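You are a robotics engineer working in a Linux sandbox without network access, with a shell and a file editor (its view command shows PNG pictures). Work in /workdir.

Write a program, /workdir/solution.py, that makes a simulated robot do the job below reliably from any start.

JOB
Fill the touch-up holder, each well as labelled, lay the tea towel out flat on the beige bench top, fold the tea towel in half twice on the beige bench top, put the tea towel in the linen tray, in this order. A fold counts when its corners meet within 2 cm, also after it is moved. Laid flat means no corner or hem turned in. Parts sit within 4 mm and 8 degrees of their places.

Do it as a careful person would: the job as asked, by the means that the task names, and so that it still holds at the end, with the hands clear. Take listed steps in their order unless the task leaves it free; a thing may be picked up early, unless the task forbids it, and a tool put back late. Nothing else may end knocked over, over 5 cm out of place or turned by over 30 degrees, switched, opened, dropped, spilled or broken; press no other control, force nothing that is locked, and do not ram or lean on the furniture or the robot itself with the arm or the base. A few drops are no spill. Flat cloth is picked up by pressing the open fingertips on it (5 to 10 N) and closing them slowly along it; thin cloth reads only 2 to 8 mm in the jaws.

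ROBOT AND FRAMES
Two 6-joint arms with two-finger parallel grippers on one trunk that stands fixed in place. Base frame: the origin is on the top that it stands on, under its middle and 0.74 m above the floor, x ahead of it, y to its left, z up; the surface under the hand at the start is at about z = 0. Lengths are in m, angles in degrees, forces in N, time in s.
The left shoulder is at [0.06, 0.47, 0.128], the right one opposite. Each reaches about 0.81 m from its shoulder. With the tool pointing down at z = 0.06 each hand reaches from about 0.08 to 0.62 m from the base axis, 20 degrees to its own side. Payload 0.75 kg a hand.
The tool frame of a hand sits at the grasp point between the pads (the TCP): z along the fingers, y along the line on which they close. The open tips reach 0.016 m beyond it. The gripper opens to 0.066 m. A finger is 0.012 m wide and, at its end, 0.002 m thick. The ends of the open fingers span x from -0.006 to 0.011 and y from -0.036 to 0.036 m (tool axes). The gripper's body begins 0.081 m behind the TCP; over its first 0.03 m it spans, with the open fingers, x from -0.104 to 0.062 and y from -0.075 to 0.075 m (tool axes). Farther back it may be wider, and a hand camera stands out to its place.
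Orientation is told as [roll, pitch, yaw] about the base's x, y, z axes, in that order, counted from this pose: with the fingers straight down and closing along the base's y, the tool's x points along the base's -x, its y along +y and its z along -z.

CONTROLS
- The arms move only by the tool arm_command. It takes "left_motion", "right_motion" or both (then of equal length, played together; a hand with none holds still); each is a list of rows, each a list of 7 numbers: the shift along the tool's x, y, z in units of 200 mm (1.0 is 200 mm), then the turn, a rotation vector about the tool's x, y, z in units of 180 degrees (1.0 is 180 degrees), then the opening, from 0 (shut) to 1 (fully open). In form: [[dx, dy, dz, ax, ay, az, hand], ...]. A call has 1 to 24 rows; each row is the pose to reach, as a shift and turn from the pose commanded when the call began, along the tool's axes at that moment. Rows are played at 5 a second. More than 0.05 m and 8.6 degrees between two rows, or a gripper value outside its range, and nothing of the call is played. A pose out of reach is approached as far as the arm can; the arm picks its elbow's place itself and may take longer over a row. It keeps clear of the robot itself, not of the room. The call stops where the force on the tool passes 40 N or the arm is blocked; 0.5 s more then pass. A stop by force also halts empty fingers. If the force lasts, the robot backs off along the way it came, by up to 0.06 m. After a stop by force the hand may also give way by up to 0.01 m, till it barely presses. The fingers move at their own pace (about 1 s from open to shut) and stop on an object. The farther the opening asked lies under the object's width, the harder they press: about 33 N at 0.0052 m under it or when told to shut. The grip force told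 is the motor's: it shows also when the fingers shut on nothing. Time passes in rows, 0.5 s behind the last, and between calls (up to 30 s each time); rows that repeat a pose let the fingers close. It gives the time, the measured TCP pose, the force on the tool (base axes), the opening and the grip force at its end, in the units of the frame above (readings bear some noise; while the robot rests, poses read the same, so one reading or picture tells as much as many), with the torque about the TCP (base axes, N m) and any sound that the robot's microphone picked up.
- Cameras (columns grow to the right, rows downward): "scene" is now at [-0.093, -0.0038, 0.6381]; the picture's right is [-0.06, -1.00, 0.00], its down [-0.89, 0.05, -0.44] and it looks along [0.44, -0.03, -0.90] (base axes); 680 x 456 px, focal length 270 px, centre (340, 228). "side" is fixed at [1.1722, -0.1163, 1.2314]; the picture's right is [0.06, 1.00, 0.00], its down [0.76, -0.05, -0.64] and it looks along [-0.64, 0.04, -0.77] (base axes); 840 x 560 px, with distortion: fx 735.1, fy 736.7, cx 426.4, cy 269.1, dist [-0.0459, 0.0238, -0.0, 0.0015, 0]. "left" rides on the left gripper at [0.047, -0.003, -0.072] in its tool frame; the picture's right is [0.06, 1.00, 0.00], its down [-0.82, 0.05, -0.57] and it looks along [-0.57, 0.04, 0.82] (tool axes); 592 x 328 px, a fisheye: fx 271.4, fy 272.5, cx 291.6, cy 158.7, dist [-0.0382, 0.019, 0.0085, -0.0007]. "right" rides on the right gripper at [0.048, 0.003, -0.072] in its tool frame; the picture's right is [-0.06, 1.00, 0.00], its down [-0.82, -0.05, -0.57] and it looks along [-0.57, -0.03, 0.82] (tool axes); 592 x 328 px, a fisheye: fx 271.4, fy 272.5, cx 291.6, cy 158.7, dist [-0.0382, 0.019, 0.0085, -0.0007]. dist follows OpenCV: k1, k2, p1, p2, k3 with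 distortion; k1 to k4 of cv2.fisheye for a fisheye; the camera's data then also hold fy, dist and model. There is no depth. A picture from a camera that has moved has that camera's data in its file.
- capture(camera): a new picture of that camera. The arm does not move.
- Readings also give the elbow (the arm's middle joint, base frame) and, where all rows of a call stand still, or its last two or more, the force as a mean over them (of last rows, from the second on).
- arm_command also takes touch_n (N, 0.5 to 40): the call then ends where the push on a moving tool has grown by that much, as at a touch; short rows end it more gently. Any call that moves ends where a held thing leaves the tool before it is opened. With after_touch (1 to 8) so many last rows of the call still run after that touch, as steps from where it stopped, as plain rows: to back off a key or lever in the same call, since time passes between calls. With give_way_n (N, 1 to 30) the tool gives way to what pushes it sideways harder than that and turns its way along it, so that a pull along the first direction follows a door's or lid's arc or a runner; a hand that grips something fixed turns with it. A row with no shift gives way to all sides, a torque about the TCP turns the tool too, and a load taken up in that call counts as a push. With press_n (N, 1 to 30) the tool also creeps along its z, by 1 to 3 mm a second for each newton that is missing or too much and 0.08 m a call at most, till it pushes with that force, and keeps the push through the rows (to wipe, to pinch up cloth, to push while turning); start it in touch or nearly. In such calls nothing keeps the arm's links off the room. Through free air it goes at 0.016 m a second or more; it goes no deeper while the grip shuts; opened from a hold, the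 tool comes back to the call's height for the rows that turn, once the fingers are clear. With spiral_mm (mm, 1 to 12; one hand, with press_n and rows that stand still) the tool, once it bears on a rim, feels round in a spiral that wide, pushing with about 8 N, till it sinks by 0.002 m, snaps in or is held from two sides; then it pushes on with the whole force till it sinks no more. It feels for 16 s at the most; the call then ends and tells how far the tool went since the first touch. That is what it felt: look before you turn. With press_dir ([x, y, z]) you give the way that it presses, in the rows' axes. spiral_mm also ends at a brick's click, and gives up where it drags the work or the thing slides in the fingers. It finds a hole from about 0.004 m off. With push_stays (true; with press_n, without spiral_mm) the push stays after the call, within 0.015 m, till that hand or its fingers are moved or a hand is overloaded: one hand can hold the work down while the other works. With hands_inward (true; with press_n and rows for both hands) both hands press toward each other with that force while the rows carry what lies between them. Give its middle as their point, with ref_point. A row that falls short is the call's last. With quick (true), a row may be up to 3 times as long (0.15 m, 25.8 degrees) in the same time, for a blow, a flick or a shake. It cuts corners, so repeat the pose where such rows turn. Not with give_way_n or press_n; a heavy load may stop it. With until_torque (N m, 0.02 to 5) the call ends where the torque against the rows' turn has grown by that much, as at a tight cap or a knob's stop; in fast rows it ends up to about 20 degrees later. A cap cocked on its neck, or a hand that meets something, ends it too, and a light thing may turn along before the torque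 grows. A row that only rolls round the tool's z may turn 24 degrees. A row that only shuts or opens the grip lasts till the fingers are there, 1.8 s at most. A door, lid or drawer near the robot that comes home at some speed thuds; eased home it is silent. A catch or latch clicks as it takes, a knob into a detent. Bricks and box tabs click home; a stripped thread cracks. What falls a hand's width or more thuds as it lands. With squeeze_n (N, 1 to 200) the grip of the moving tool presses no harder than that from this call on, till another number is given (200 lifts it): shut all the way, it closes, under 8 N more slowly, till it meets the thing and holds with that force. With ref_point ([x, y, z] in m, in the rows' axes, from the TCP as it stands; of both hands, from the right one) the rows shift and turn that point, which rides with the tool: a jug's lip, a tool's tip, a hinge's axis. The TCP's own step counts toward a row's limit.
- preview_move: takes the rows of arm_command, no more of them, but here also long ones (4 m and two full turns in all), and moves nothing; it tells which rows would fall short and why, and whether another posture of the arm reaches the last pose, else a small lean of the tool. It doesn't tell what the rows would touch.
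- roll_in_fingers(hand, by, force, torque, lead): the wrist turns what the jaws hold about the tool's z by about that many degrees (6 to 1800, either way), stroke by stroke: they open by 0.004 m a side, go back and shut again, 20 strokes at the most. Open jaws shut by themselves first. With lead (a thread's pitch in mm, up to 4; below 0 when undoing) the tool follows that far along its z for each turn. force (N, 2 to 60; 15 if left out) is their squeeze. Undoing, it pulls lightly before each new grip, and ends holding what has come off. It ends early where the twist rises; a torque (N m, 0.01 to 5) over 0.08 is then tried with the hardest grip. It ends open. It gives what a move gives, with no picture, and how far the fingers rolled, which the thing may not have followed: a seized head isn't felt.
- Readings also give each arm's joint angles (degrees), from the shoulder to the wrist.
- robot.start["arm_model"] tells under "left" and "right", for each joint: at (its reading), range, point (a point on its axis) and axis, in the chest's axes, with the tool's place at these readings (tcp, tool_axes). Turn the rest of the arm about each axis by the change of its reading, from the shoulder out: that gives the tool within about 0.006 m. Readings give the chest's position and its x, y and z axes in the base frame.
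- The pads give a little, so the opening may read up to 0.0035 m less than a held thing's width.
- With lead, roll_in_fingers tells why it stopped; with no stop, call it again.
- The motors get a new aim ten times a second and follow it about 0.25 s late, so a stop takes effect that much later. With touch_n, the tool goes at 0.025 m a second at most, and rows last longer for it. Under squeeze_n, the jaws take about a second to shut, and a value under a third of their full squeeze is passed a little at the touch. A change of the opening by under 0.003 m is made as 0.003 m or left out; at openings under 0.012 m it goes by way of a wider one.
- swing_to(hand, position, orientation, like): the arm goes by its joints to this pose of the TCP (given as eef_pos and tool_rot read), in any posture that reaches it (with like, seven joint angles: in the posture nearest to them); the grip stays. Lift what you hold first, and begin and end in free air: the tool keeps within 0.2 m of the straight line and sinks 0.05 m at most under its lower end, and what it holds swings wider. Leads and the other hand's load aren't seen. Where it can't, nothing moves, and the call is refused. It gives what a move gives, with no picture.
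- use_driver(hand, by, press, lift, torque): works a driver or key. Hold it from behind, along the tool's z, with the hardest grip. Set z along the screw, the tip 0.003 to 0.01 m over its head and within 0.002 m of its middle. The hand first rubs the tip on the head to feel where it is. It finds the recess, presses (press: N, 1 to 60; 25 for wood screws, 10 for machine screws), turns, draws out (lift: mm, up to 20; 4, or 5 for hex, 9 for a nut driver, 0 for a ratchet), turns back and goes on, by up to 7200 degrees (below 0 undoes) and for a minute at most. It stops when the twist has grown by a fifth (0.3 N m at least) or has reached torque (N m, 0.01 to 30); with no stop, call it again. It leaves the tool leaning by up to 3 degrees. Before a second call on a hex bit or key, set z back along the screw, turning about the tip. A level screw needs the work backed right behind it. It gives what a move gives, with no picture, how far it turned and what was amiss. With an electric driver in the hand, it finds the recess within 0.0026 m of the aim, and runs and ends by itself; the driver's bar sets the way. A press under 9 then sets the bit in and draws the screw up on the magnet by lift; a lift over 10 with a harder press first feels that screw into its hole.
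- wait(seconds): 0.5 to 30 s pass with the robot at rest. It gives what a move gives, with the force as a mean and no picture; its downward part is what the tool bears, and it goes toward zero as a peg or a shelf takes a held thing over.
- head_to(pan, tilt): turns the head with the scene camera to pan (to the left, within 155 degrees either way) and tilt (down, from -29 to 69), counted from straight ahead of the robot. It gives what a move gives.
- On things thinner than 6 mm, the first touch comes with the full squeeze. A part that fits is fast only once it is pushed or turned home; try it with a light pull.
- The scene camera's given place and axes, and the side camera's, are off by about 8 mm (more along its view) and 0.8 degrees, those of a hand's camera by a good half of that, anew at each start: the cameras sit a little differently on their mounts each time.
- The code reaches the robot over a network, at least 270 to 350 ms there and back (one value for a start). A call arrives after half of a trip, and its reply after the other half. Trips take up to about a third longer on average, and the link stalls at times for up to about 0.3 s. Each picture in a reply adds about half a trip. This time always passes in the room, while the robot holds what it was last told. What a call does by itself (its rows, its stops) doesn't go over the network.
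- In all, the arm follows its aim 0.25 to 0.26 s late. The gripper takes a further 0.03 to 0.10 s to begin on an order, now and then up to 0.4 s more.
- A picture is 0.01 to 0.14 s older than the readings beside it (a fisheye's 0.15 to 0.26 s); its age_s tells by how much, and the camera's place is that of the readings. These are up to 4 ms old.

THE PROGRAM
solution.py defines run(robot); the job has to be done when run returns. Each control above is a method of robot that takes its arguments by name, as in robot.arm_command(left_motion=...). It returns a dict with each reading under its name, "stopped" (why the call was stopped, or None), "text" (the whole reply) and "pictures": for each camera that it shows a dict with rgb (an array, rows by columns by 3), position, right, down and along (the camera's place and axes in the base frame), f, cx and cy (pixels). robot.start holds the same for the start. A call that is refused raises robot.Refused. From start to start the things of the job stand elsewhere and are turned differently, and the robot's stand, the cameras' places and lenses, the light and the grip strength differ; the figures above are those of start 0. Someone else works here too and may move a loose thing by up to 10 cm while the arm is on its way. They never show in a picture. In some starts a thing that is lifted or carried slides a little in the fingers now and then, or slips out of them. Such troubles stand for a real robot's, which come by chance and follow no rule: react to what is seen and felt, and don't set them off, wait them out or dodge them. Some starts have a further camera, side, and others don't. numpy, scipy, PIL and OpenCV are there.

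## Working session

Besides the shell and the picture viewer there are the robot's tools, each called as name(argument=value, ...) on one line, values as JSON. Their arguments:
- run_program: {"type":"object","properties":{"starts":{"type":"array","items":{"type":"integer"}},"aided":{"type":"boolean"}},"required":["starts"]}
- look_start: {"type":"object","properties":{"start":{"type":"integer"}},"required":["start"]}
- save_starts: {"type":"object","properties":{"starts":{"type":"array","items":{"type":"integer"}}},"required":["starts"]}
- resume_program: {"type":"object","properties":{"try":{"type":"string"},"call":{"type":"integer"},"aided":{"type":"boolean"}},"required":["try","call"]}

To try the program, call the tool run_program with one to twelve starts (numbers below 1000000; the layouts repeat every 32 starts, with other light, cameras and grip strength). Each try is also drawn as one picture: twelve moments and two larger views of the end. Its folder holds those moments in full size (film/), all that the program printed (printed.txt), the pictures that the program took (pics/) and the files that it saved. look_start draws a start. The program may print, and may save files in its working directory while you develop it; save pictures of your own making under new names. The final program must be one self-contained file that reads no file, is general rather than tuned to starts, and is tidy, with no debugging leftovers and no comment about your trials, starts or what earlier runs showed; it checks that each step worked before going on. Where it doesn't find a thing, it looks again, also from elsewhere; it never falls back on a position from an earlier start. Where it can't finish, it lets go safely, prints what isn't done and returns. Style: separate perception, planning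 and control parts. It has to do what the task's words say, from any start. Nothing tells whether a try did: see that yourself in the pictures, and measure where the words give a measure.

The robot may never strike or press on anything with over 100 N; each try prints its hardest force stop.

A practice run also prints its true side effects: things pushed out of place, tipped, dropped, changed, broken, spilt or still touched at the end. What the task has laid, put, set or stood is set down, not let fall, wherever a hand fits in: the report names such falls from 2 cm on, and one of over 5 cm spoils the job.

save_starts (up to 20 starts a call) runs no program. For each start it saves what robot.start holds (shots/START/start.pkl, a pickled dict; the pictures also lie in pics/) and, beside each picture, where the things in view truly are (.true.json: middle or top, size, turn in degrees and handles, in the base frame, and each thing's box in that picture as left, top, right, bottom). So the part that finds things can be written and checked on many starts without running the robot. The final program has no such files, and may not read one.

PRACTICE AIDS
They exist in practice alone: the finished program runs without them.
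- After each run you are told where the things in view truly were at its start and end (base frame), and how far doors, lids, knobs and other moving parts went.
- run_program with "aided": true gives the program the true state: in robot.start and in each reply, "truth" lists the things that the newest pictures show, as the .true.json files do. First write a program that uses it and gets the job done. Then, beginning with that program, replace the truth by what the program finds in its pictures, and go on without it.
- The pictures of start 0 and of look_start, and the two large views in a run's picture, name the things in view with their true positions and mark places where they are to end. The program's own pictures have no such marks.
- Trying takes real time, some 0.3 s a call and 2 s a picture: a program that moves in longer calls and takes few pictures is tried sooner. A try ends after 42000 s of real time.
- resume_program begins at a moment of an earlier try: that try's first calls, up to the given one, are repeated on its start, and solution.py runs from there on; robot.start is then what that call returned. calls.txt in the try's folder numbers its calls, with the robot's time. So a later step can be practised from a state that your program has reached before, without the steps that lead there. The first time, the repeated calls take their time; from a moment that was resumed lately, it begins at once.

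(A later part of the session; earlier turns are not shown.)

```bash
cd /workdir; wc -l src/*.py; cat src/23_see_towel.py
```

```text
    34 src/00_head.py
   263 src/10_geometry.py
   221 src/20_see_base.py
   153 src/21_see_holder.py
   252 src/22_see_containers.py
   297 src/23_see_towel.py
   199 src/30_plan.py
   372 src/31_plan_towel.py
   219 src/40_control.py
   264 src/41_control_cloth.py
    91 src/50_setup.py
   351 src/51_fill.py
   586 src/52_towel.py
  3302 total


# ======================================================================================
# Perception: the towel and the tray
# ======================================================================================

TOWEL_SIZE = np.array([0.435, 0.295])
PLAID_PITCH = 0.040
TRAY_HALF = np.array([0.1485, 0.1185])
TRAY_HEIGHT = 0.030
TRAY_FLOOR = 0.004
SHARP_CORNER, BLUNT_CORNER = np.radians([100, 120])
CORNER_SHARES = ((1, 1), (-1, 1), (-1, -1), (1, -1))

Tip = namedtuple("Tip", "p inward angle")


class Slab(namedtuple("Slab", "centre along size shortfall")):
    """The rectangle round a piece of cloth; shortfall is the farthest that the cloth stays inside its border."""

    def place(self, along, across):
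        """The point at these shares, from -1 to 1, of the half length and the half width."""
        return self.centre + (along * self.size[0] * self.along + across * self.size[1] * left_of(self.along)) / 2

    def corners(self):
        return np.array([self.place(*shares) for shares in CORNER_SHARES])

    def facing(self, way):
        """The same slab with its long axis pointing to the side of a direction."""
        return self._replace(along=self.along * np.copysign(1.0, self.along @ way))

    def pose(self):
        return flat_pose(self.centre, heading(self.along))


class Cloth:
    """The towel in a view, drawn on a level plane as if seen from straight above."""

    def __init__(self, view, chart, z=0.003):
        self.chart = chart
        colours, self.seen = chart.draw(view, view.colour, z)
        self.colours = colours * self.seen[..., None]
        blue, _ = blue_tint(self.colours)
        near_blue = ndimage.distance_transform_edt(blue < 0.04) * chart.cell < 0.008
        labels, _ = ndimage.label(ndimage.binary_opening((blue > -0.07) & near_blue & self.seen))
        blue_areas = np.bincount(labels[(blue > 0.04) & (labels > 0)], minlength=labels.max() + 1) * chart.cell ** 2
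        self.mask = ndimage.binary_fill_holes(blue_areas[labels] > max(0.0006, 0.15 * blue_areas.max()))
        self.points = chart.places[self.mask]
        self.area = len(self.points) * chart.cell ** 2
        DEV['cloth'] = self  # dev

    def tip_near(self, place, outward, reach=0.05):
        """The point of cloth that sticks out most near a place, or None if there is no cloth."""
        radius = 0.035
        points = self.points[length(self.points - place) < reach + radius]
        if (length(points - place) < reach).sum() < 20:
            return None
        for _ in range(4):
            near = points[length(points - place) < reach]
            ahead = near @ outward
            tip = near[ahead > ahead.max() - 0.001].mean(axis=0)
            behind = points[length(points - tip) < radius]
            outward = unit(tip - behind.mean(axis=0))
        return Tip(tip, -outward, 2 * len(behind) * (self.chart.cell / radius) ** 2)

    def corner_near(self, place, inward):
        """A corner by the sharp edge of its blue, with its angle just behind the tip; None if there is no cloth."""
        cell, depth = self.chart.cell, 0.01
        bridged = ndimage.distance_transform_edt(blue_tint(self.colours)[0] < 0.04) * cell < 0.006
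        tight = self.mask & ndimage.binary_fill_holes(ndimage.distance_transform_edt(bridged) * cell > 0.0055)
        points = self.chart.places[tight & (length(self.chart.places - place) < 0.08)]
        if len(points) < 200:
            return None
        behind = points @ inward - (points @ inward).min()
        angle = 2 * np.arctan((behind < depth).sum() * (cell / depth) ** 2)
        return Tip(points[behind < 0.0015].mean(axis=0), inward, angle)

    def tips(self):
        """The corners of the outline."""
        cells = int(0.03 / self.chart.cell)
        disc = (length(np.stack(np.indices((2 * cells + 1,) * 2), axis=-1) - cells) <= cells).astype(np.float32)
        hidden_cloth = ~self.seen & (ndimage.distance_transform_edt(~self.mask) * self.chart.cell < 0.011)
        share = cv2.filter2D((self.mask | hidden_cloth).astype(np.float32), -1, disc / disc.sum())
        share[~self.mask] = 1.0
        tips = []
        for place in self.chart.places[(share == ndimage.minimum_filter(share, 2 * cells + 1)) & (share < 0.42)]:
            around = self.points[length(self.points - place) < 0.03].mean(axis=0)
            tip = self.tip_near(place, unit(place - around), 0.02)
            if tip and all(length(tip.p - other.p) > 0.02 for other in tips):
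                tips.append(tip)
        return tips

    def distance_to(self, places):
        """How far places are from the cloth; nil where they are hidden."""
        return self.chart.read(ndimage.distance_transform_edt(self.seen & ~self.mask) * self.chart.cell, places)

    def reach(self, place, way, inward):
        """How far the cloth goes on along a way from a place on its hem; None if its end is hidden."""
        steps = np.arange(0.06, 0.17, self.chart.cell)
        lines = place + np.arange(0.0, 0.04, 0.005)[:, None, None] * inward + steps[:, None] * way
        covered, seen = (self.chart.read(layer, lines) > 0.5 for layer in (self.mask, self.seen))
        _, ends = np.nonzero(covered[:, :-2] & ~covered[:, 1:-1] & seen[:, 2:])
        return np.median(steps[ends]) if len(ends) > 2 else None

    def slab(self):
        centre, size, degrees = cv2.minAreaRect(self.points.astype(np.float32))
        along = direction(np.radians(degrees + 90 * (size[1] > size[0])))
        slab = Slab(np.array(centre), along, np.sort(size)[::-1], 0.0)
        corners = slab.corners()
        border = np.linspace(corners, np.roll(corners, 1, axis=0), 40)
        return slab._replace(shortfall=self.distance_to(border).max())

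    def redness(self):
        """Where the plaid's white lines are."""
        return self.colours[..., 0] / np.maximum(self.colours[..., 2], 1.0)

    def weave_along(self, way, region):
        """The share of the pattern in a region of the chart that comes from lines about along a direction."""
        inner = region & ndimage.binary_erosion(self.mask, iterations=int(0.004 / self.chart.cell))
        if inner.sum() * self.chart.cell ** 2 < 0.004:
            return 0.0
        places, values = self.chart.places[inner], self.redness[inner] - self.redness[inner].mean()

        def share(slant):
            across = places @ left_of(direction(heading(way) + slant))
            rows = ((across - across.min()) / 0.003).astype(int)
            return (np.bincount(rows, values) ** 2 / np.maximum(np.bincount(rows), 1)).sum() / (values @ values)

        return max(map(share, np.radians(np.arange(-8, 9, 2))))

    def white_line(self, place, inward, depths):
        """A point abreast of a place and the direction of the plaid's nearest white line that runs inward; or None."""
        offsets = np.arange(-PLAID_PITCH / 2, PLAID_PITCH / 2, 0.00025)
        inner = ndimage.binary_erosion(self.mask & self.seen, iterations=int(0.003 / self.chart.cell))
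        best = (0.12, None)
        for slant in np.radians(np.arange(-8, 9)):
            way = direction(heading(inward) + slant)
            places = place + offsets[:, None, None] * left_of(way) + np.arange(*depths, 0.002)[:, None] * way
            valid = self.chart.read(inner, places) > 0.99
            count = valid.sum(axis=1)
            profile = (self.chart.read(self.redness, places) * valid).sum(axis=1) / np.maximum(count, 1)
            if (count > 8).mean() > 0.5:
                rise = ndimage.gaussian_filter1d(np.where(count > 8, profile - np.median(profile[count > 8]), 0.0), 8)
                if rise.max() > best[0]:
                    best = (rise.max(), (place + offsets[rise.argmax()] * left_of(way), way))
        return best[1]

    def line_at_hem(self, place, inward):
        """Where the plaid's white line that runs inward from near a place meets the hem; None if none shows."""
        found = self.white_line(place, inward, (0.008, 0.07))
        if found is None:
            return None
        line = found[0] + np.arange(-0.03, 0.03, 0.0005)[:, None] * found[1]
        covered = self.chart.read(self.mask, line) > 0.5
        return line[covered.argmax()] if covered.any() and not covered[0] else None


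Hem = namedtuple("Hem", "fault left right far")


def hem_between(left, right, middle, fault=0.0):
    """A long hem; it is a far one if it lies beyond the cloth's middle."""
    blunt = sum(abs(tip.angle - SHARP_CORNER) for tip in (left, right))
    fault += 0.5 * max(TOWEL_SIZE[0] - length(left.p - right.p), 0.0) + 0.02 * blunt
    return Hem(fault, left, right, (middle - right.p) @ left_of(left.p - right.p) > 0)


def long_hems(cloth):
    """The pairs of tips that look like the ends of a long hem which lies uppermost."""
    hems = []
    for left, right in itertools.combinations(sorted(cloth.tips(), key=lambda tip: -tip.p[1]), 2):
        span, hem = length(left.p - right.p), unit(left.p - right.p)
        if 0.34 < span < TOWEL_SIZE[0] + 0.025 and hem[1] > 0.45 and cloth.area > 0.052:
            inside = (cloth.chart.places - right.p) @ left_of(hem)
            inside *= np.sign(inside[cloth.mask].mean())
            outside = (inside[cloth.mask] < -0.025).mean()
            midway = np.abs((cloth.chart.places - right.p) @ hem - span / 2) < 0.25 * span
            weave = cloth.weave_along(hem, midway & (inside > 0.005) & (inside < 0.06))
            log('   hem? span %.3f outside %.2f weave %.2f' % (span, outside, weave), off(left.p), off(right.p))  # dev
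            if outside < 0.36 and weave > 0.13 and inside[cloth.mask].max() > 0.175:
                hems.append(hem_between(left, right, cloth.points.mean(axis=0), -0.3 * min(weave, 0.35)))
    return hems


def lies_flat(tips):
    """Whether these four corners are sharp and as far apart as the towel is long and wide."""
    places = np.array([tip.p for tip in tips])
    short = np.tile(TOWEL_SIZE, 2) - length(places - np.roll(places, -1, axis=0))
    log('  short', (short * 1000).round(), 'angles', np.degrees([c.angle for c in tips]).round())  # dev
    return (np.abs(short) < [0.026, 0.020] * 2).all() and max(tip.angle for tip in tips) < BLUNT_CORNER


class Drape:
    """The towel in a level view, as it hangs under a point."""

    def __init__(self, view, top):
        self.eye, self.top = view.pose.p, top
        rays = view.rays(np.stack(np.indices(view.blocked.shape)[::-1], axis=-1))
        toward = np.abs(wrap(heading(rays.T).T - heading(top - self.eye))) < 0.7
        blue, violet = blue_tint(ndimage.gaussian_filter(view.colour, (1, 1, 0)))
        blue[~toward | (view.blocked > 0)] = -1.0
        cyan = (blue > 0.03) & (violet < 0.51)
        mask = (blue > -0.015) & (ndimage.distance_transform_edt(~cyan) < 28)
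        labels, _ = ndimage.label(ndimage.distance_transform_edt(~mask) < 7)
        sizes = np.bincount(labels[cyan], minlength=labels.max() + 1)
        body = sizes[labels] >= max(sizes.max(), 300)
        by_finger = ndimage.binary_dilation(view.blocked, iterations=3) & (rays[..., 2] > 0.05)
        cut_off = np.isin(labels, labels[by_finger & (ndimage.distance_transform_edt(~body) < 100)])
        mask &= body | (cut_off & (sizes[labels] > 4))
        self.rays = rays[mask]
        im = np.where(view.blocked[..., None] > 0, view.rgb // 2, view.rgb).astype(np.uint8); im[mask ^ ndimage.binary_erosion(mask)] = (255, 0, 0)  # dev
        for c in view.project(corners()): cv2.circle(im, (int(np.clip(c[0], -99, 999)), int(np.clip(c[1], -99, 999))), 3, (255, 0, 255), 1)  # dev
        show('drape', im); dump('drape', dict(view=view_state(view), top=top, truth=corners())); self.im = im; self.view = view  # dev

    def height(self):
        """The height of its lowest point, if that is straight under the top."""
        return self.eye[2] + length((self.top - self.eye)[:2]) * (self.rays[:, 2] / length(self.rays[:, :2])).min()

    def fan(self, axes):
        """For each ray to the cloth: how far the plane through it and the first axis is raised, and its slope in it."""
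        aside, ahead, up = (self.rays @ axes).T
        return np.arctan2(up, ahead), aside / np.hypot(up, ahead)


Dangle = namedtuple("Dangle", "tip middle doubt")


def lowest_corner(first, second):
    """The hanging towel's lowest tip and its middle a bite further up, from two drapes seen side by side.

    Its doubt is how far the two disagree on the tip's height.
    """
    def middle_slope(rises, slopes, rise):
        rise, lowest = max(rise, rises.min() + 0.01), slopes[rises.argmin()]
        cut = slopes[(np.abs(rises - rise) < 0.015) & (np.abs(slopes - lowest) < 0.05 + 1.5 * (rise - rises.min()))]
        return (cut.min() + cut.max()) / 2 if len(cut) else lowest

    def point_at(rise):
        a, b = (middle_slope(*fan, rise) for fan in fans)
        return first.eye + axes @ [a, np.cos(rise), np.sin(rise)] * length(base) / max(a - b, 0.01)

    base, toward = second.eye - first.eye, first.top - first.eye
    ahead = unit(np.cross(UP, base) * (np.cross(UP, base) @ toward))
    axes = np.column_stack([unit(base), ahead, unit(UP - unit(base) * unit(base)[2])])
    fans = first.fan(axes), second.fan(axes)
    lowest, doubted = sorted(rises.min() for rises, _ in fans)
    tip = point_at(lowest)
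    distance = np.clip((tip - first.eye) @ ahead, 0.12, 0.32)
    middle = point_at(lowest + 0.023 / distance)
    slant = (middle - tip)[:2]
    return Dangle(tip, tip + at(unit(slant) * min(length(slant), 0.025), 0.023), (doubted - lowest) * distance)


def tray_parts(tray):
    sides = np.array([-1, 1])
    return [placed(tray, box(TRAY_HALF[0] * sides, TRAY_HALF[1] * sides, (0.0, TRAY_HEIGHT)))]


def search_tray(view, bench, centre, reach, yaws, cell):
    """The tray's pose within reach of a place, by its pale inside and its bright rim, and how well they show."""
    stamp = Chart.around((0, 0), 0.21, cell)
    chart = Chart.around(centre, reach + 0.21, cell)
    colours, seen = chart.draw(view, view.colour, TRAY_HEIGHT)
    blue, _ = blue_tint(colours)
    light = np.log(colours.sum(axis=-1) + 30)
    over_bench = view.on_level(view.project(at(chart.places, TRAY_HEIGHT)), 0.0)[..., 0] < bench[0] - 0.01
    seen = ndimage.binary_erosion(seen, iterations=3) & (blue < 0.0)
    pale = np.clip((blue + 0.105) / 0.02, -1, 1) * (seen & over_bench)
    bright = np.clip((light - ndimage.gaussian_filter(light, 0.004 / cell)) / 0.04, -1, 1) * seen
    best = (-np.inf, None)
    for yaw in yaws:
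        out = (np.abs(stamp.places @ about_z(yaw)[:2, :2]) - TRAY_HALF).max(axis=-1)
        zones = [(pale, (out < -0.004) & (out > -0.04), 0.25), (pale, (out > 0.004) & (out < 0.035), -0.25),
                 (bright, np.abs(out) <= max(cell / 2, 0.001), 0.5)]
        score = sum(weight * cv2.matchTemplate(feature.astype(np.float32), (zone / zone.sum()).astype(np.float32),
                                               cv2.TM_CCORR) for feature, zone, weight in zones)
        index = np.unravel_index(score.argmax(), score.shape)
        if score[index] > best[0]:
            best = (score[index], flat_pose(chart.low + cell * np.array(index) - stamp.low, yaw))
    return best[1], best[0]


def find_tray(view, bench, centre=(0.38, -0.46), reach=0.2):
    """The tray's pose, with its long side about along x, or None."""
    rough, _ = search_tray(view, bench, centre, reach, np.radians(np.arange(-24, 25, 4)), 0.004)
    yaws = heading(rough.R[:, 0]) + np.radians(np.arange(-3, 3.1, 1))
    tray, score = search_tray(view, bench, rough.p, 0.016, yaws, 0.002)
    log('  tray', tray.p, '%.1f %.2f' % (np.degrees(heading(tray.R[:, 0])), score))  # dev
    return tray if score > 0.25 else None
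def draw_cloth(cloth, tips=(), slab=None, marks=(), size=360):  # dev
    im = np.clip(cloth.colours, 0, 255).astype(np.uint8).copy(); im[cloth.mask ^ ndimage.binary_erosion(cloth.mask)] = (255, 0, 0)  # dev
    P = lambda p: tuple(int(round(x)) for x in ((np.asarray(p)[:2] - cloth.chart.low) / cloth.chart.cell)[::-1])  # dev
    for t in tips: cv2.line(im, P(t.p), P(t.p + 0.03 * t.inward), (0, 255, 0), 1)  # dev
    if slab is not None: cv2.polylines(im, [np.array([P(c) for c in slab.corners()])], True, (255, 255, 0), 1)  # dev
    for m in marks: cv2.circle(im, P(m), 3, (255, 0, 255), 1)  # dev
    return im[::-1, ::-1]  # dev
```

```bash
cd /workdir; cat src/52_towel.py | head -c 29000
```

```text
# ======================================================================================
# The job: keeping the towel and the tray in sight
# ======================================================================================

STRIP_SIZE, STRIP_TOLERANCE = np.array([[0.436, 0.147], [0.010, 0.009]])
PACKET_SIZE, PACKET_TOLERANCE = np.array([[0.217, 0.153], [0.009, 0.012]])
SPREAD_IN_TRAY = np.array([0.013, 0.005])
TIP_DISTANCE = 0.2
LEFTWARD, FORWARD = np.array([0.0, 1.0]), np.array([1.0, 0.0])
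def corners(): return np.array(DEV.get('truth', {}).get('tea towel', {}).get('own_corners', np.zeros((4, 3))))  # dev
def tell(name):  # dev
    if 'truth' not in DEV or 'tea towel' not in DEV['truth']: return log(name)  # dev
    c = corners(); D = length(c[:, None] - c) * 1000; t = DEV['truth']['tea towel']  # dev
    log(name, 'TRUE', (c * 1000).round().astype(int).tolist(), '01 %.0f 32 %.0f 03 %.0f 12 %.0f 02 %.0f 13 %.0f' % (D[0, 1], D[3, 2], D[0, 3], D[1, 2], D[0, 2], D[1, 3]), 'open', t['lies_open'], 'top', t['top_z'])  # dev
def off(p): c = corners(); i = length(c[:, :2] - p[:2]).argmin(); return 'corner %d off %s z %.0f' % (i, ((p[:2] - c[i, :2]) * 1000).round(), c[i, 2] * 1000)  # dev
def side_shot(rig, name):  # dev
    if 'truth' not in DEV or DEV.get('noside'): return  # dev
    try: show(name + '_side', rig.capture('side').rgb[60:500, 130:680])  # dev
    except Trouble: DEV['noside'] = True; rig.capture('scene')  # dev
    tell(name)  # dev


class Watch:
    """Takes the pictures in which the towel and the tray are found."""

    BENCH = Chart((0.0, -0.72), (0.66, 0.52), 0.002)

    def __init__(self, rig, stock, hands):
        self.rig, self.stock, self.hands = rig, stock, hands
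        self.tray_error = np.zeros(3)

    def without_holder(self, view):
        block(view, holder_parts(self.stock.holder), margin=4)
        self.stock.hide_seated(view)
        return view

    def survey(self):
        """The towel from the head camera, after noting where the holder and the tray now are."""
        for pan in (0.0, -12.0, 12.0):
            if pan:
                self.rig.call("head_to", pan=pan, tilt=HEAD_TILT_DEGREES)
            view = self.rig.overview(bare_bench=False)
            self.stock.survey(view)
            self.note_tray(view)
            cloth = Cloth(self.without_holder(view), self.BENCH)
            dump('survey', dict(view=view_state(view), colour=view.colour.astype(np.float16), truth=corners()))  # dev
            if self.hands.room and cloth.area > 0.01:
                return cloth
        raise Trouble("the towel or the tray was not found")

    def note_tray(self, view):
        tray = find_tray(view, self.stock.bench)
        if tray is not None:
            self.set_tray(moved(tray, -self.tray_error))

    def set_tray(self, tray):
        self.hands.room = Room(self.stock.arms, self.stock.holder, tray, self.stock.bench[0])

    def measure_tray(self, arm):
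        """Finds the tray with a hand's camera, which is more exact than the head's."""
        rough = self.hands.room.tray
        view = self.view_from(arm, at(rough.p, TRAY_HEIGHT), heading(rough.R[:, 1]), 0.36)
        tray = find_tray(view, self.stock.bench, rough.p[:2], 0.03)
        if tray is not None:
            log('  tray by hand', ((tray.p - rough.p) * 1000).round(), 'true', DEV.get('truth', {}).get('tray', {}).get('top'), tray.p)  # dev
            self.tray_error = self.tray_error + rough.p - tray.p
            self.set_tray(tray)

    def view_from(self, arm, point, yaw, distance):
        """A picture of a point from above, with the hand at a yaw or half a turn from it."""
        pose = plan_look(arm.kinematics, self.hands.room, point, yaw, distance)
        if pose is None:
            raise Trouble(f"the {arm.side} hand cannot get a view")
        self.hands.go_to(arm, pose, FULL_GAP)
        return self.view_here(arm)

    def view_here(self, arm):
        return self.without_holder(self.rig.look(arm, bare_bench=False))

    def tip_closely(self, arm, tip, yaw):
        """A tip of the towel as a hand's camera shows it."""
        view = self.view_from(arm, at(tip.p, 0.0), yaw, TIP_DISTANCE)
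        cloth = Cloth(view, Chart.around(tip.p, 0.1, 0.001))
        seen = cloth.tip_near(tip.p, -tip.inward, 0.035) or cloth.tip_near(tip.p, -tip.inward, 0.06)
        show('tip_' + arm.side, draw_cloth(cloth, [seen] if seen else [], marks=[tip.p] + list(corners())))  # dev
        if seen is None or seen.angle > 2.9:
            raise Trouble("the towel's corner is not where it was")
        log('  tip', arm.side, seen.p, 'angle %.0f' % np.degrees(seen.angle), off(seen.p), 'head', off(tip.p))  # dev
        return seen

    def drape_from(self, arm, top, height, aside, pause):
        self.hands.go_to(arm, plan_level_look(arm.kinematics, self.hands.room, at(top, height), aside), FULL_GAP)
        if pause:
            self.rig.call("wait", seconds=pause)
        drape = Drape(self.without_holder(self.rig.glance(arm, bare_bench=False)), top)
        if not len(drape.rays):
            raise Trouble("the hanging towel does not show")
        return drape

    def dangle(self, arm, top):
        """The lowest corner of the towel under a point once it has stopped swinging, seen from its height; or None."""
        def plausible(dangle):
            return length((dangle.tip - top)[:2]) < 0.13 and 0.15 < top[2] - dangle.tip[2] < 0.54

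        height, drapes, found = 0.22, [], []
        for count, aside in enumerate((-0.06, 0.06, -0.04, 0.02, -0.09, 0.09)):
            drape = self.drape_from(arm, top, height, aside, pause=0 if count else 4)
            log('   drape eye', drape.eye, 'height %.3f true %.3f' % (drape.height(), corners()[:, 2].min()))  # dev
            if -0.016 < drape.height() - drape.eye[2] < 0.036:
                found += filter(plausible, (lowest_corner(other, drape) for other in drapes
                                            if length((other.eye - drape.eye)[:2]) > 0.055))
                drapes.append(drape)
            best = min(found, key=lambda dangle: dangle.doubt, default=None)
            if best and best.doubt < 0.004 + 0.004 * count:
                log('  LOWEST', best.tip, 'doubt %.0f' % (best.doubt * 1000), 'slant', ((best.middle - best.tip) * 1000).round(), 'true', (min(corners() - best.tip, key=length) * 1000).round(), 'heights', corners()[:, 2])  # dev
                return best
            height = np.clip(height + min(each.height() for each in [drape] + drapes) - drape.eye[2] - 0.01, 0.17, 0.54)
        return None

    def corners_of(self, slab):
        """The corners of the open towel, in the slab's order, as the hand on that side sees them; blunt if missing."""
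        tips = {}
        for arm, end in zip(self.rig.arms, (1, -1)):
            inward = -end * slab.along
            view = self.view_from(arm, at(slab.place(end, 0) + 0.05 * inward, 0.0), heading(inward), 0.25)
            for side in (1, -1):
                place = slab.place(end, side)
                cloth = Cloth(view, Chart.around(place, 0.1, 0.001))
                diagonal = unit(inward - side * left_of(slab.along))
                tips[end, side] = cloth.corner_near(place, diagonal) or Tip(place, diagonal, np.pi)
                tip = tips[end, side]  # dev
                show('corner%d%d' % (end, side), draw_cloth(cloth, [tip], marks=corners())); log('  corner', end, side, off(tip.p), 'angle %.0f' % np.degrees(tip.angle))  # dev
        return [tips[shares] for shares in CORNER_SHARES]

    def from_above(self, arm, slab, distance, z):
        """A folded piece in one picture of a hand's camera."""
        view = self.view_from(arm, at(slab.centre, z), heading(left_of(slab.along)), distance)
        dump('above', dict(view=view_state(view), colour=view.colour.astype(np.float16), z=z, slab=tuple(slab), truth=corners()))  # dev
        return Cloth(view, Chart.around(slab.centre, slab.size[0] / 2 + 0.05, 0.001), z)

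    def line_at(self, arm, place, inward):
        """Where the plaid's white line nearest to a place meets the hem under a hovering hand, if it shows."""
        cloth = Cloth(self.view_here(arm), Chart.around(place, 0.08, 0.0005))
        found = cloth.line_at_hem(place, inward)
        show('line_' + arm.side, draw_cloth(cloth, marks=[place] + ([] if found is None else [found])))  # dev
        log('  line', arm.side, None if found is None else (np.array([(found - place) @ left_of(inward), (found - place) @ inward]) * 1000).round(1))  # dev
        if cloth.distance_to(np.array([place + 0.02 * inward]))[0] > 0.005:
            raise Trouble("the towel is not where it was")
        return found if found is not None and length(found - place) < 0.02 else place

    def beside_line(self, arm, inward):
        """How far left of the nearest white line the middle of two pressing fingertips is, looking inward; or None."""
        tip = arm.tip
        cloth = Cloth(self.view_here(arm), Chart.around(tip[:2], 0.07, 0.0005), tip[2])
        found = cloth.white_line(tip[:2], inward, (-0.01, 0.04))
        show('astride_' + arm.side, draw_cloth(cloth, marks=[tip] + ([found[0], found[0] + 0.04 * found[1]] if found else []))); dump('astride', dict(view=view_state(DEV['view']), colour=DEV['view'].colour.astype(np.float16), tip=tip, inward=inward, truth=corners()))  # dev
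        return found and (tip[:2] - found[0]) @ left_of(found[1])

    def halves_differ(self, arm, inward):
        """By how much the towel reaches farther to one side of a pinch in a short hem than to the other."""
        cloth = Cloth(self.view_here(arm), Chart.around(arm.tip[:2], 0.18, 0.0015))
        reaches = [cloth.reach(arm.tip[:2], side * left_of(inward), inward) for side in (1, -1)]
        show('halves_' + arm.side, draw_cloth(cloth, marks=[arm.tip, *corners()])); log('  HALVES', arm.side, reaches); dump('halves', dict(view=view_state(DEV['view']), colour=DEV['view'].colour.astype(np.float16), tip=arm.tip, inward=inward, truth=corners()))  # dev
        return 0.0 if None in reaches else abs(reaches[0] - reaches[1])


# ======================================================================================
# The job: laying the towel flat
# ======================================================================================

Pinch = namedtuple("Pinch", "inset gap press")


class Spreading:
    """Opens the crumpled towel and lays it out by a long hem."""

    EAR_PINCHES = [Pinch(0.030, 0.050, 7), Pinch(0.036, 0.058, 8), Pinch(0.042, 0.064, 9)]
    CORNER_PINCHES = [Pinch(0.035, 0.050, 6), Pinch(0.039, 0.058, 7.5), Pinch(0.044, 0.064, 9)]

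    def __init__(self, rig, hands, watch):
        self.rig, self.hands, self.watch = rig, hands, watch
        self.openings = self.lays = 0
        self.took_far = False

    def advance(self, cloth, hems):
        """Lays the towel out anew by the best of these hems while that still helps, or else opens it up.

        A pleat stays in the hem that was held, so the other hem is preferred.
        """
        repeat = 0.015 if cloth.area > 0.11 else 0.1
        hems = sorted(filter(self.can_take, hems), key=lambda hem: hem.fault + repeat * (hem.far == self.took_far))
        log('  hems', [(round(h.fault, 3), 1 if h.far else -1, off(h.left.p), off(h.right.p)) for h in hems])  # dev
        if hems and self.lays < (9 if cloth.area > 0.115 else 6 if cloth.area > 0.095 else 3):
            self.lays += 1
            self.lay_out(hems[0])
        else:
            arm, tip = self.first_tip(cloth)
            self.take(arm, tip, exactly=False)
            self.open_up(arm)

    def lay_out(self, hem):
        """Takes a long hem by its corners, lifts it till the towel hangs free, and lays that down the same side up."""
        hands, self.took_far = self.hands, hem.far
        for arm, tip in zip(self.rig.arms, (hem.left, hem.right)):
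            self.take(arm, tip, exactly=True)
        hands.carry_pair(plan_hem_lift(hands.room, hands.both(), hem.far), speed=0.15, rest=2)
        hands.pull_taut(0.005, 0.42, ease=0.005)
        side_shot(self.rig, 'hem')  # dev
        if hem.far:
            self.lay_down(plan_lay_away(hands.room, hands.both()))
        else:
            self.draw_onto_bench(np.array([0.2, hands.room.lane]))
        log('RELEASE', 42)  # dev
        away = FORWARD if hem.far else -FORWARD
        hands.spill_corners({arm: plan_release(hands.room, Hand(arm.kinematics, arm.pose), unit(away + side * LEFTWARD))
                             for arm, side in zip(self.rig.arms, (1, -1))})

    def draw_onto_bench(self, end):
        hands = self.hands
        hands.carry_pair(plan_overhang(hands.room, hands.both()), speed=0.15, rest=3)
        self.lay_down(plan_draw(hands.room, hands.both(), end))

    def lay_down(self, routes):
        self.hands.lay(dict(zip(self.rig.arms, routes)))
        side_shot(self.rig, 'laid')  # dev

    # Taking hold

    def pinch_pose(self, arm, tip, pinch, exactly):
        """Exactly: closing along the corner's middle line, which leaves it flat; else across the tip."""
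        across, slack = (tip.inward, 30) if exactly else (left_of(tip.inward), 90)
        spot = at(tip.p + pinch.inset * tip.inward, 0.0)
        return plan_pinch(arm.kinematics, self.hands.room, spot, across, pinch.gap, slack,
                          self.hands.hand(self.rig.other(arm)))

    def can_take(self, hem):
        return all(self.pinch_pose(arm, tip, self.CORNER_PINCHES[0], True)
                   for arm, tip in zip(self.rig.arms, (hem.left, hem.right)))

    def take(self, arm, tip, exactly):
        """Pinches the towel at a tip, deeper and harder at each try."""
        hands = self.hands
        for pinch in self.CORNER_PINCHES if exactly else self.EAR_PINCHES:
            pose = self.pinch_pose(arm, tip, pinch, exactly)
            if pose and plan_look(arm.kinematics, hands.room, at(tip.p, 0.0), yaw_of(pose.R), TIP_DISTANCE):
                tip = self.watch.tip_closely(arm, tip, yaw_of(pose.R))
                pose = self.pinch_pose(arm, tip, pinch, exactly)
            if pose is None:
                raise Trouble("the towel's corner is out of reach")
            hands.go_to(arm, moved(pose, HOVER * UP), pinch.gap)
            hands.touch(arm, pose)
            if exactly:
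                hands.level(arm, pinch.press)
            hands.gather([arm], pinch.press)
            hands.rise([arm], 0.03)
            log('  TAKE', arm.side, pinch, 'gap', arm.gap, 'lean %.0f' % np.degrees(np.arccos(-pose.R[2, 2])))  # dev
            if arm.gap > EMPTY_GAP:
                return
        raise Trouble("the towel's corner could not be pinched")

    # Opening up

    def open_up(self, arm):
        """Passes the towel that a hand holds to and fro by its lowest corner, and lays it down by a diagonal."""
        hands = self.hands
        self.lays, self.took_far = 0, False
        hands.park(self.rig.other(arm))
        for diagonal in (0.43, 0.385, 0.375, 0.36, 0.34):
            span = self.take_lowest(arm)
            hands.carry_pair(plan_spread(hands.room, hands.both(), span - 0.015), speed=0.2, rest=2)
            side_shot(self.rig, 'spread')  # dev
            if span > diagonal or self.rig.other(arm).gap < SHUT_GAP:
                self.draw_onto_bench(np.array([0.19, hands.room.lane + 0.02]))
                return hands.let_go(self.rig.arms)
            self.drop_end(arm)
            arm = self.rig.other(arm)
        raise Trouble("no two opposite corners of the towel were found")

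    def first_tip(self, cloth):
        """A hand and a tip that sticks out of the heap toward the robot; another one each time."""
        middle = cloth.points.mean(axis=0)
        options = []
        for tip in sorted(cloth.tips(), key=lambda tip: 0.3 * tip.p[0] - length(tip.p - middle)):
            arms = sorted(self.rig.arms, key=lambda arm: length(tip.p - arm.kinematics.shoulder[:2]))
            options += itertools.islice(((arm, tip) for arm in arms
                                         if self.pinch_pose(arm, tip, self.EAR_PINCHES[0], False)), 1)
        if not options:
            raise Trouble("no corner of the towel is within reach")
        self.openings += 1
        return options[(self.openings - 1) % len(options) % 3]

    def take_lowest(self, holder):
        """Lets the towel hang from one hand and takes its lowest corner with the other; returns the length between."""
        hands, taker = self.hands, self.rig.other(holder)
        hands.carry({holder: plan_hoist(hands.hand(holder))}, speed=0.2)
        for _ in range(4):
            dangle = self.watch.dangle(taker, holder.tip)
            hands.check_carried([holder], None)
            side_shot(self.rig, 'hang')  # dev
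            if dangle and hands.catch(taker, dangle):
                side_shot(self.rig, 'caught'); log('  CAUGHT', taker.side, taker.gap, 'span %.3f' % length(holder.tip - taker.pose.p), 'corner in tool', (min(corners() - taker.pose.p, key=length) @ taker.pose.R * 1000).round(), 'holder', (length(corners() - holder.tip) * 1000).round())  # dev
                return length(holder.tip - taker.pose.p)
            log('  MISSED')  # dev
            hands.carry({holder: [tool_at(tip_of(holder.aim), holder.aim.R @ about_z(0.8))]}, speed=0.2)
        raise Trouble("the hanging towel's corner could not be taken")

    def drop_end(self, arm):
        """One of the two raised hands lets go and makes way."""
        self.rig.grip([arm], FULL_GAP, rows=4)
        self.rig.move(arm, moved(arm.aim, at(-0.08 * arm.kinematics.mirror * LEFTWARD, 0.02)), speed=0.1)


# ======================================================================================
# The job: folding the towel and putting it in the tray
# ======================================================================================

class Folding:
    """Folds by lifting the fold's line, so that the two halves hang together, and laying them down."""

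    def __init__(self, rig, hands, watch):
        self.rig, self.hands, self.watch = rig, hands, watch
        self.rumpled = False
        self.rejections = 0

    def plan(self, fold, *ends):
        return plan_fold([arm.kinematics for arm in self.rig.arms], self.hands.room, fold, np.array(ends))

    def press_astride(self, fold, arm, goal, inward, offset):
        """Presses the open fingers down at a pose, and anew till their middle is by an offset left of the white line.

        Each touch drags the line along a little, which the next one allows for.
        """
        aside, pose, lines = at(left_of(inward), 0.0), goal, []
        for allowed in fold.tolerance * np.array([1.0, 1.0, 1.2, 1.6, np.inf]):
            self.hands.touch(arm, pose)
            self.hands.level(arm, fold.press)
            beside, astray = self.watch.beside_line(arm, inward), arm.tip - tip_of(goal)
            miss = astray @ aside if beside is None else beside - offset
            log('  ASTRIDE', arm.side, beside and round(beside * 1000, 1), 'want %.1f' % (offset * 1000), 'by joints', (astray @ np.column_stack([aside, at(inward, 0)]) * 1000).round(1))  # dev
            if abs(miss) < allowed:
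                return
            lines.append(astray @ aside - miss)
            drag = np.clip(lines[-1] - lines[-2:][0], -0.003, 0.003)
            pose = moved(pose, (0.8 * drag - miss) * aside - 0.5 * (astray[:2] @ inward) * at(inward, 0.0))
            self.hands.rise([arm], HOVER)

    def pinch_line(self, fold, plan):
        """Pinches both ends of a fold's line together, so that the halves slide up to it squarely."""
        hands, arms, inwards = self.hands, self.rig.arms, unit(plan.ends[::-1] - plan.ends)
        for arm, pose in zip(arms, plan.pinches):
            hands.go_to(arm, moved(pose, HOVER * UP), fold.gap)
        line = [self.watch.line_at(*each) for each in zip(arms, plan.ends, inwards)]
        offset = np.clip((plan.ends - line).mean(axis=0) @ left_of(inwards[0]), -fold.off_line, fold.off_line)
        log('  CENTRE beside line %.1f' % ((plan.ends - line).mean(axis=0) @ left_of(inwards[0]) * 1000), 'gap', fold.gap)  # dev
        for arm, pose, end, inward, side in zip(arms, plan.pinches, plan.ends, inwards, (1, -1)):
            place = self.watch.line_at(arm, end, inward) + side * offset * left_of(inward)
            self.press_astride(fold, arm, moved(pose, at(place - end, 0.0)), inward, side * offset)
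        hands.gather(arms, fold.press, fold.gathered, fold.lead)
        if fold.gathered:
            hands.shut_on_ridge(arms)
            for arm in arms: show('p_shut_' + arm.side, self.rig.capture(arm.side).rgb)  # dev
        side_shot(self.rig, 'pinched'); log('  SHUT', [arm.gap for arm in arms], 'dist', (length(corners() - arms[0].tip) * 1000).round())  # dev
        missed = any(arm.gap < least_gap for arm, least_gap in zip(arms, fold.least_gaps))
        if missed or (fold is FIRST_FOLD and max(map(self.watch.halves_differ, arms, inwards)) > 0.018):
            self.rig.grip(arms, fold.gap, rows=12, press_n=fold.press)
            hands.rise(arms, 0.05)
            self.rumpled = True
            raise Trouble("the fold's line was not pinched evenly and through all layers")
        pinched = {arm: arm.pose for arm in arms}
        hands.rise(arms, HOVER)
        return pinched

    def fold(self, fold, plan):
        def routes(frames):
            return {arm: [compose(frame, hold) for frame in frames] for arm, hold in holds.items()}

        hands, arms = self.hands, self.rig.arms
        pinched = self.pinch_line(fold, plan)
        middle = np.mean([tip_of(pose)[:2] for pose in pinched.values()], axis=0)
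        holds = {arm: relative(Pose(at(middle, plan.base.p[2]), plan.base.R), pinched[arm]) for arm in arms}
        hands.carry(routes(plan.lift), 0.1, rest=3)
        hands.pull_taut(0.003, length(plan.ends[0] - plan.ends[1]) + 0.01)
        side_shot(self.rig, 'fold_hang'); log('   tips', [a.tip for a in arms], 'from left tip', (length(corners() - arms[0].tip) * 1000).round())  # dev
        holds = {arm: relative(plan.lift[-1], arm.aim) for arm in arms}
        hands.carry(routes(plan.overhang), 0.1, rest=3)
        side_shot(self.rig, 'fold_out'); log('   tips', [a.tip for a in arms])  # dev
        hands.lay(routes(plan.lay))
        side_shot(self.rig, 'fold_down')  # dev
        for arm in arms:
            hands.slip_off(arm, 0.03 * at(unit((arm.tip - self.rig.other(arm).tip)[:2]), 0.0))

    def turn_strip(self, slab):
        """Slides the once-folded towel to where the second fold is made, and draws it to its full length."""
        now, goal = slab.facing(LEFTWARD - FORWARD).pose(), place_for_second_fold(self.hands.room)
        contacts = {self.rig.left: np.array([0.15, -0.02]), self.rig.right: np.array([-0.16, -0.03])}
        stretch = (0.05 + max(STRIP_SIZE[0] - slab.size[0], 0.0)) / 0.31
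        self.hands.slide({arm: plan_slide(arm.kinematics, now, goal, contact, stretch)
                          for arm, contact in contacts.items()}, 2)
        self.rumpled = False

    def judge(self, slab, size, tolerance):
        """The slab if it has this size, or else None; each rejection allows more for the camera's own error."""
        if (np.abs(slab.size - size) < tolerance + 0.002 * self.rejections).all():
            return slab
        log('REJECT')  # dev
        self.rejections += 1
        return None

    def inspect_strip(self, rough):
        """The once-folded towel's outline if its halves lie on each other, or else None."""
        cloth = self.watch.from_above(self.rig.left, rough, 0.28, 0.005)
        if cloth.area < 0.02:
            return None
        slab = cloth.slab().facing(FORWARD)
        show('strip', draw_cloth(cloth, slab=slab, marks=corners())); tell('strip'); log('  size', (slab.size * 1000).round(), 'shortfall %.0f' % (slab.shortfall * 1000), 'turn %.1f' % np.degrees(wrap(heading(slab.along), np.pi)), slab.centre)  # dev
        return self.judge(slab, STRIP_SIZE, STRIP_TOLERANCE)

    def inspect_packet(self, rough, in_tray):
        """The twice-folded towel's outline if its layers lie on each other, or else None."""
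        cloth = self.watch.from_above(self.rig.right, rough, 0.30, in_tray * TRAY_FLOOR + 0.008)
        if cloth.area < 0.01:
            return None
        slab = cloth.slab().facing(FORWARD)
        show('packet', draw_cloth(cloth, slab=slab, marks=corners())); tell('packet'); log('  size', (slab.size * 1000).round(), 'shortfall %.0f' % (slab.shortfall * 1000), 'turn %.1f' % np.degrees(heading(slab.along)), slab.centre)  # dev
        return self.judge(slab, PACKET_SIZE + in_tray * SPREAD_IN_TRAY, PACKET_TOLERANCE + in_tray * 0.004)

    def put_in_tray(self, slab):
        """Scoops the packet up by its fold and lays it in the tray, or first slides it to where that can be done."""
        hands, arm = self.hands, self.rig.right
        outward = -slab.along
        scoop = plan_scoop(arm.kinematics, hands.room, slab.place(-1, 0) + 0.005 * left_of(slab.along), outward)
        if scoop is None:
            goal = flat_pose((0.27 + PACKET_SIZE[0] / 2, hands.room.lane - 0.06), heading(slab.along))
            hands.slide({arm: plan_slide(arm.kinematics, slab.pose(), goal, np.zeros(2))}, 3)
            return
        self.watch.measure_tray(arm)
        hands.scoop(arm, scoop)
        log('  scooped', arm.gap)  # dev
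        if arm.gap < 0.003:
            hands.slip_off(arm)
            raise Trouble("the folded towel was not taken by all its layers")
        hold = hands.hand(arm)._replace(pose=arm.pose)
        hands.carry({arm: in_steps([arm.aim] + plan_carry(hold, hands.room.tray, outward)[0])}, 0.1, rest=3)
        side_shot(self.rig, 'carry')  # dev
        self.watch.note_tray(self.rig.overview(bare_bench=False))
        _, beyond, lay = plan_carry(hold, hands.room.tray, outward)
        hands.carry({arm: in_steps([arm.aim, beyond])}, 0.12, rest=4)
        hands.lay({arm: lay})
        side_shot(self.rig, 'in_tray')  # dev
        hands.slip_off(arm)


# ======================================================================================
# The job as a whole
# ======================================================================================

TOWEL_STEPS = ["laying the towel flat and folding it", "folding the towel again", "putting the towel in the tray"]


class TowelJob:
    """Looks how far the towel has got, takes the next step, and starts over if the folds are spoilt."""

    STEPS = 45

    def __init__(self, rig, stock):
        self.rig, self.hands = rig, ClothHands(rig)
        self.watch = Watch(rig, stock, self.hands)
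        self.spreading = Spreading(rig, self.hands, self.watch)
        self.folding = Folding(rig, self.hands, self.watch)
        self.folds = self.second_tries = 0

    def run(self):
        holder = None
        for _ in range(self.STEPS):
            if DEV['t'] > DEV.get('cap', 1e9) + 300 * self.folds: raise Trouble('cap')  # dev
            try:
                with reckoning():
                    if holder:
                        self.folds = 0
                        self.spreading.open_up(holder)
                    self.hands.clear_away()
                    if self.step(self.watch.survey()):
                        return self.hands.clear_away()
                holder = None
            except Dangling as dangling:
                log('TROUBLE', dangling); side_shot(self.rig, 'trouble')  # dev
                holder = dangling.arm
            except Trouble:
                log('TROUBLE', sys.exc_info()[1]); side_shot(self.rig, 'trouble')  # dev
                holder = None
                self.let_go()
        raise Trouble("no tries are left")

    def undone(self):
        return TOWEL_STEPS[self.folds:]

    def let_go(self):
        with contextlib.suppress(Trouble), reckoning():
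            self.hands.give_up_hold()

    def withdraw(self):
        """Lets go of the towel and takes the hands to the sides."""
        self.let_go()
        with contextlib.suppress(Trouble), reckoning():
            self.hands.clear_away()

    def step(self, cloth):
        """Takes one step; true if the job is found done."""
        slab = cloth.slab()
        show('survey', draw_cloth(cloth, cloth.tips(), slab)); tell('STEP folds %d' % self.folds); log('  head size', (slab.size * 1000).round(), 'shortfall %.0f' % (slab.shortfall * 1000), 'area %.3f' % cloth.area, slab.centre, 'lane %.3f' % self.hands.room.lane)  # dev
        if (np.abs(slab.size - [TOWEL_SIZE, STRIP_SIZE, PACKET_SIZE][self.folds]) > 0.035).any():
            self.folds = 0
            self.spreading.advance(cloth, long_hems(cloth))
        elif self.folds == 0:
            self.fold_if_flat(cloth, slab)
        elif self.folds == 1:
            self.fold_again(slab)
        else:
            return self.stow(slab)
        return False

    def fold_if_flat(self, cloth, rough):
        hems = long_hems(cloth)
     
```

```bash
cd /workdir; cat src/52_towel.py | tail -c +29001
```

```text
   if abs(rough.along[1]) < 0.9 or (rough.shortfall > 0.045 and len({hem.far for hem in hems}) == 2):
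            return self.spreading.advance(cloth, hems)
        near_left, near_right, far_right, far_left = tips = self.watch.corners_of(rough.facing(LEFTWARD))
        tell('inspect')  # dev
        ends = (near_left.p + far_left.p) / 2, (near_right.p + far_right.p) / 2
        plan = self.folding.plan(FIRST_FOLD, *ends) if lies_flat(tips) else None
        if plan is None:
            self.hands.park(*self.rig.arms)
            hems += [hem_between(left, right, rough.centre, -1.0) for left, right in (tips[:2], tips[:1:-1])
                     if max(left.angle, right.angle) < np.pi]
            self.spreading.advance(cloth, hems)
        else:
            self.folding.fold(FIRST_FOLD, plan)
            self.folds, self.second_tries = 1, 0

    def fold_again(self, rough):
        if self.second_tries == 3:
            self.folds = 0
            return
        if abs(rough.along[0]) < 0.97 or self.folding.rumpled:
            return self.folding.turn_strip(rough)
        self.second_tries += 1
        slab = self.folding.inspect_strip(rough)
        plan = slab and self.folding.plan(SECOND_FOLD, slab.place(0, 1), slab.place(0, -1))
        if slab is None:
            self.folds = 0
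        elif plan is None:
            self.folding.turn_strip(slab)
        else:
            self.folding.fold(SECOND_FOLD, plan)
            self.folds = 2

    def stow(self, rough):
        in_tray = self.hands.room.in_tray(rough.centre)
        slab = self.folding.inspect_packet(rough, in_tray)
        if slab is None or (in_tray and not self.hands.room.in_tray(slab.corners()).all()):
            self.folds = 0
        elif in_tray:
            return True
        else:
            self.folding.put_in_tray(slab)
        return False


def run(robot):
    rig, stage = Rig(robot), None
    try:
        with reckoning():
            stage = Filling(rig, *set_up(rig))
            dump('cal', dict(arms=[(a.kinematics.joint_errors, tuple(a.mount)) for a in rig.arms], head_mount=tuple(rig.head_mount), holder=tuple(stage.stock.holder), bench=stage.stock.bench))  # dev
            stage.run()
            log('FILLED')  # dev
            stage = TowelJob(rig, stage.stock)
            stage.run()
        log('DONE'); side_shot(rig, 'end')  # dev
        print("Done: the holder is filled, and the towel lies folded twice in the tray.")
    except Trouble as trouble:
        if stage:
            stage.withdraw()
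        undone = stage.undone() if stage else ["filling the holder"] + TOWEL_STEPS
        print(f"Stopped, as {trouble}. Not done: {', '.join(undone)}.")
```

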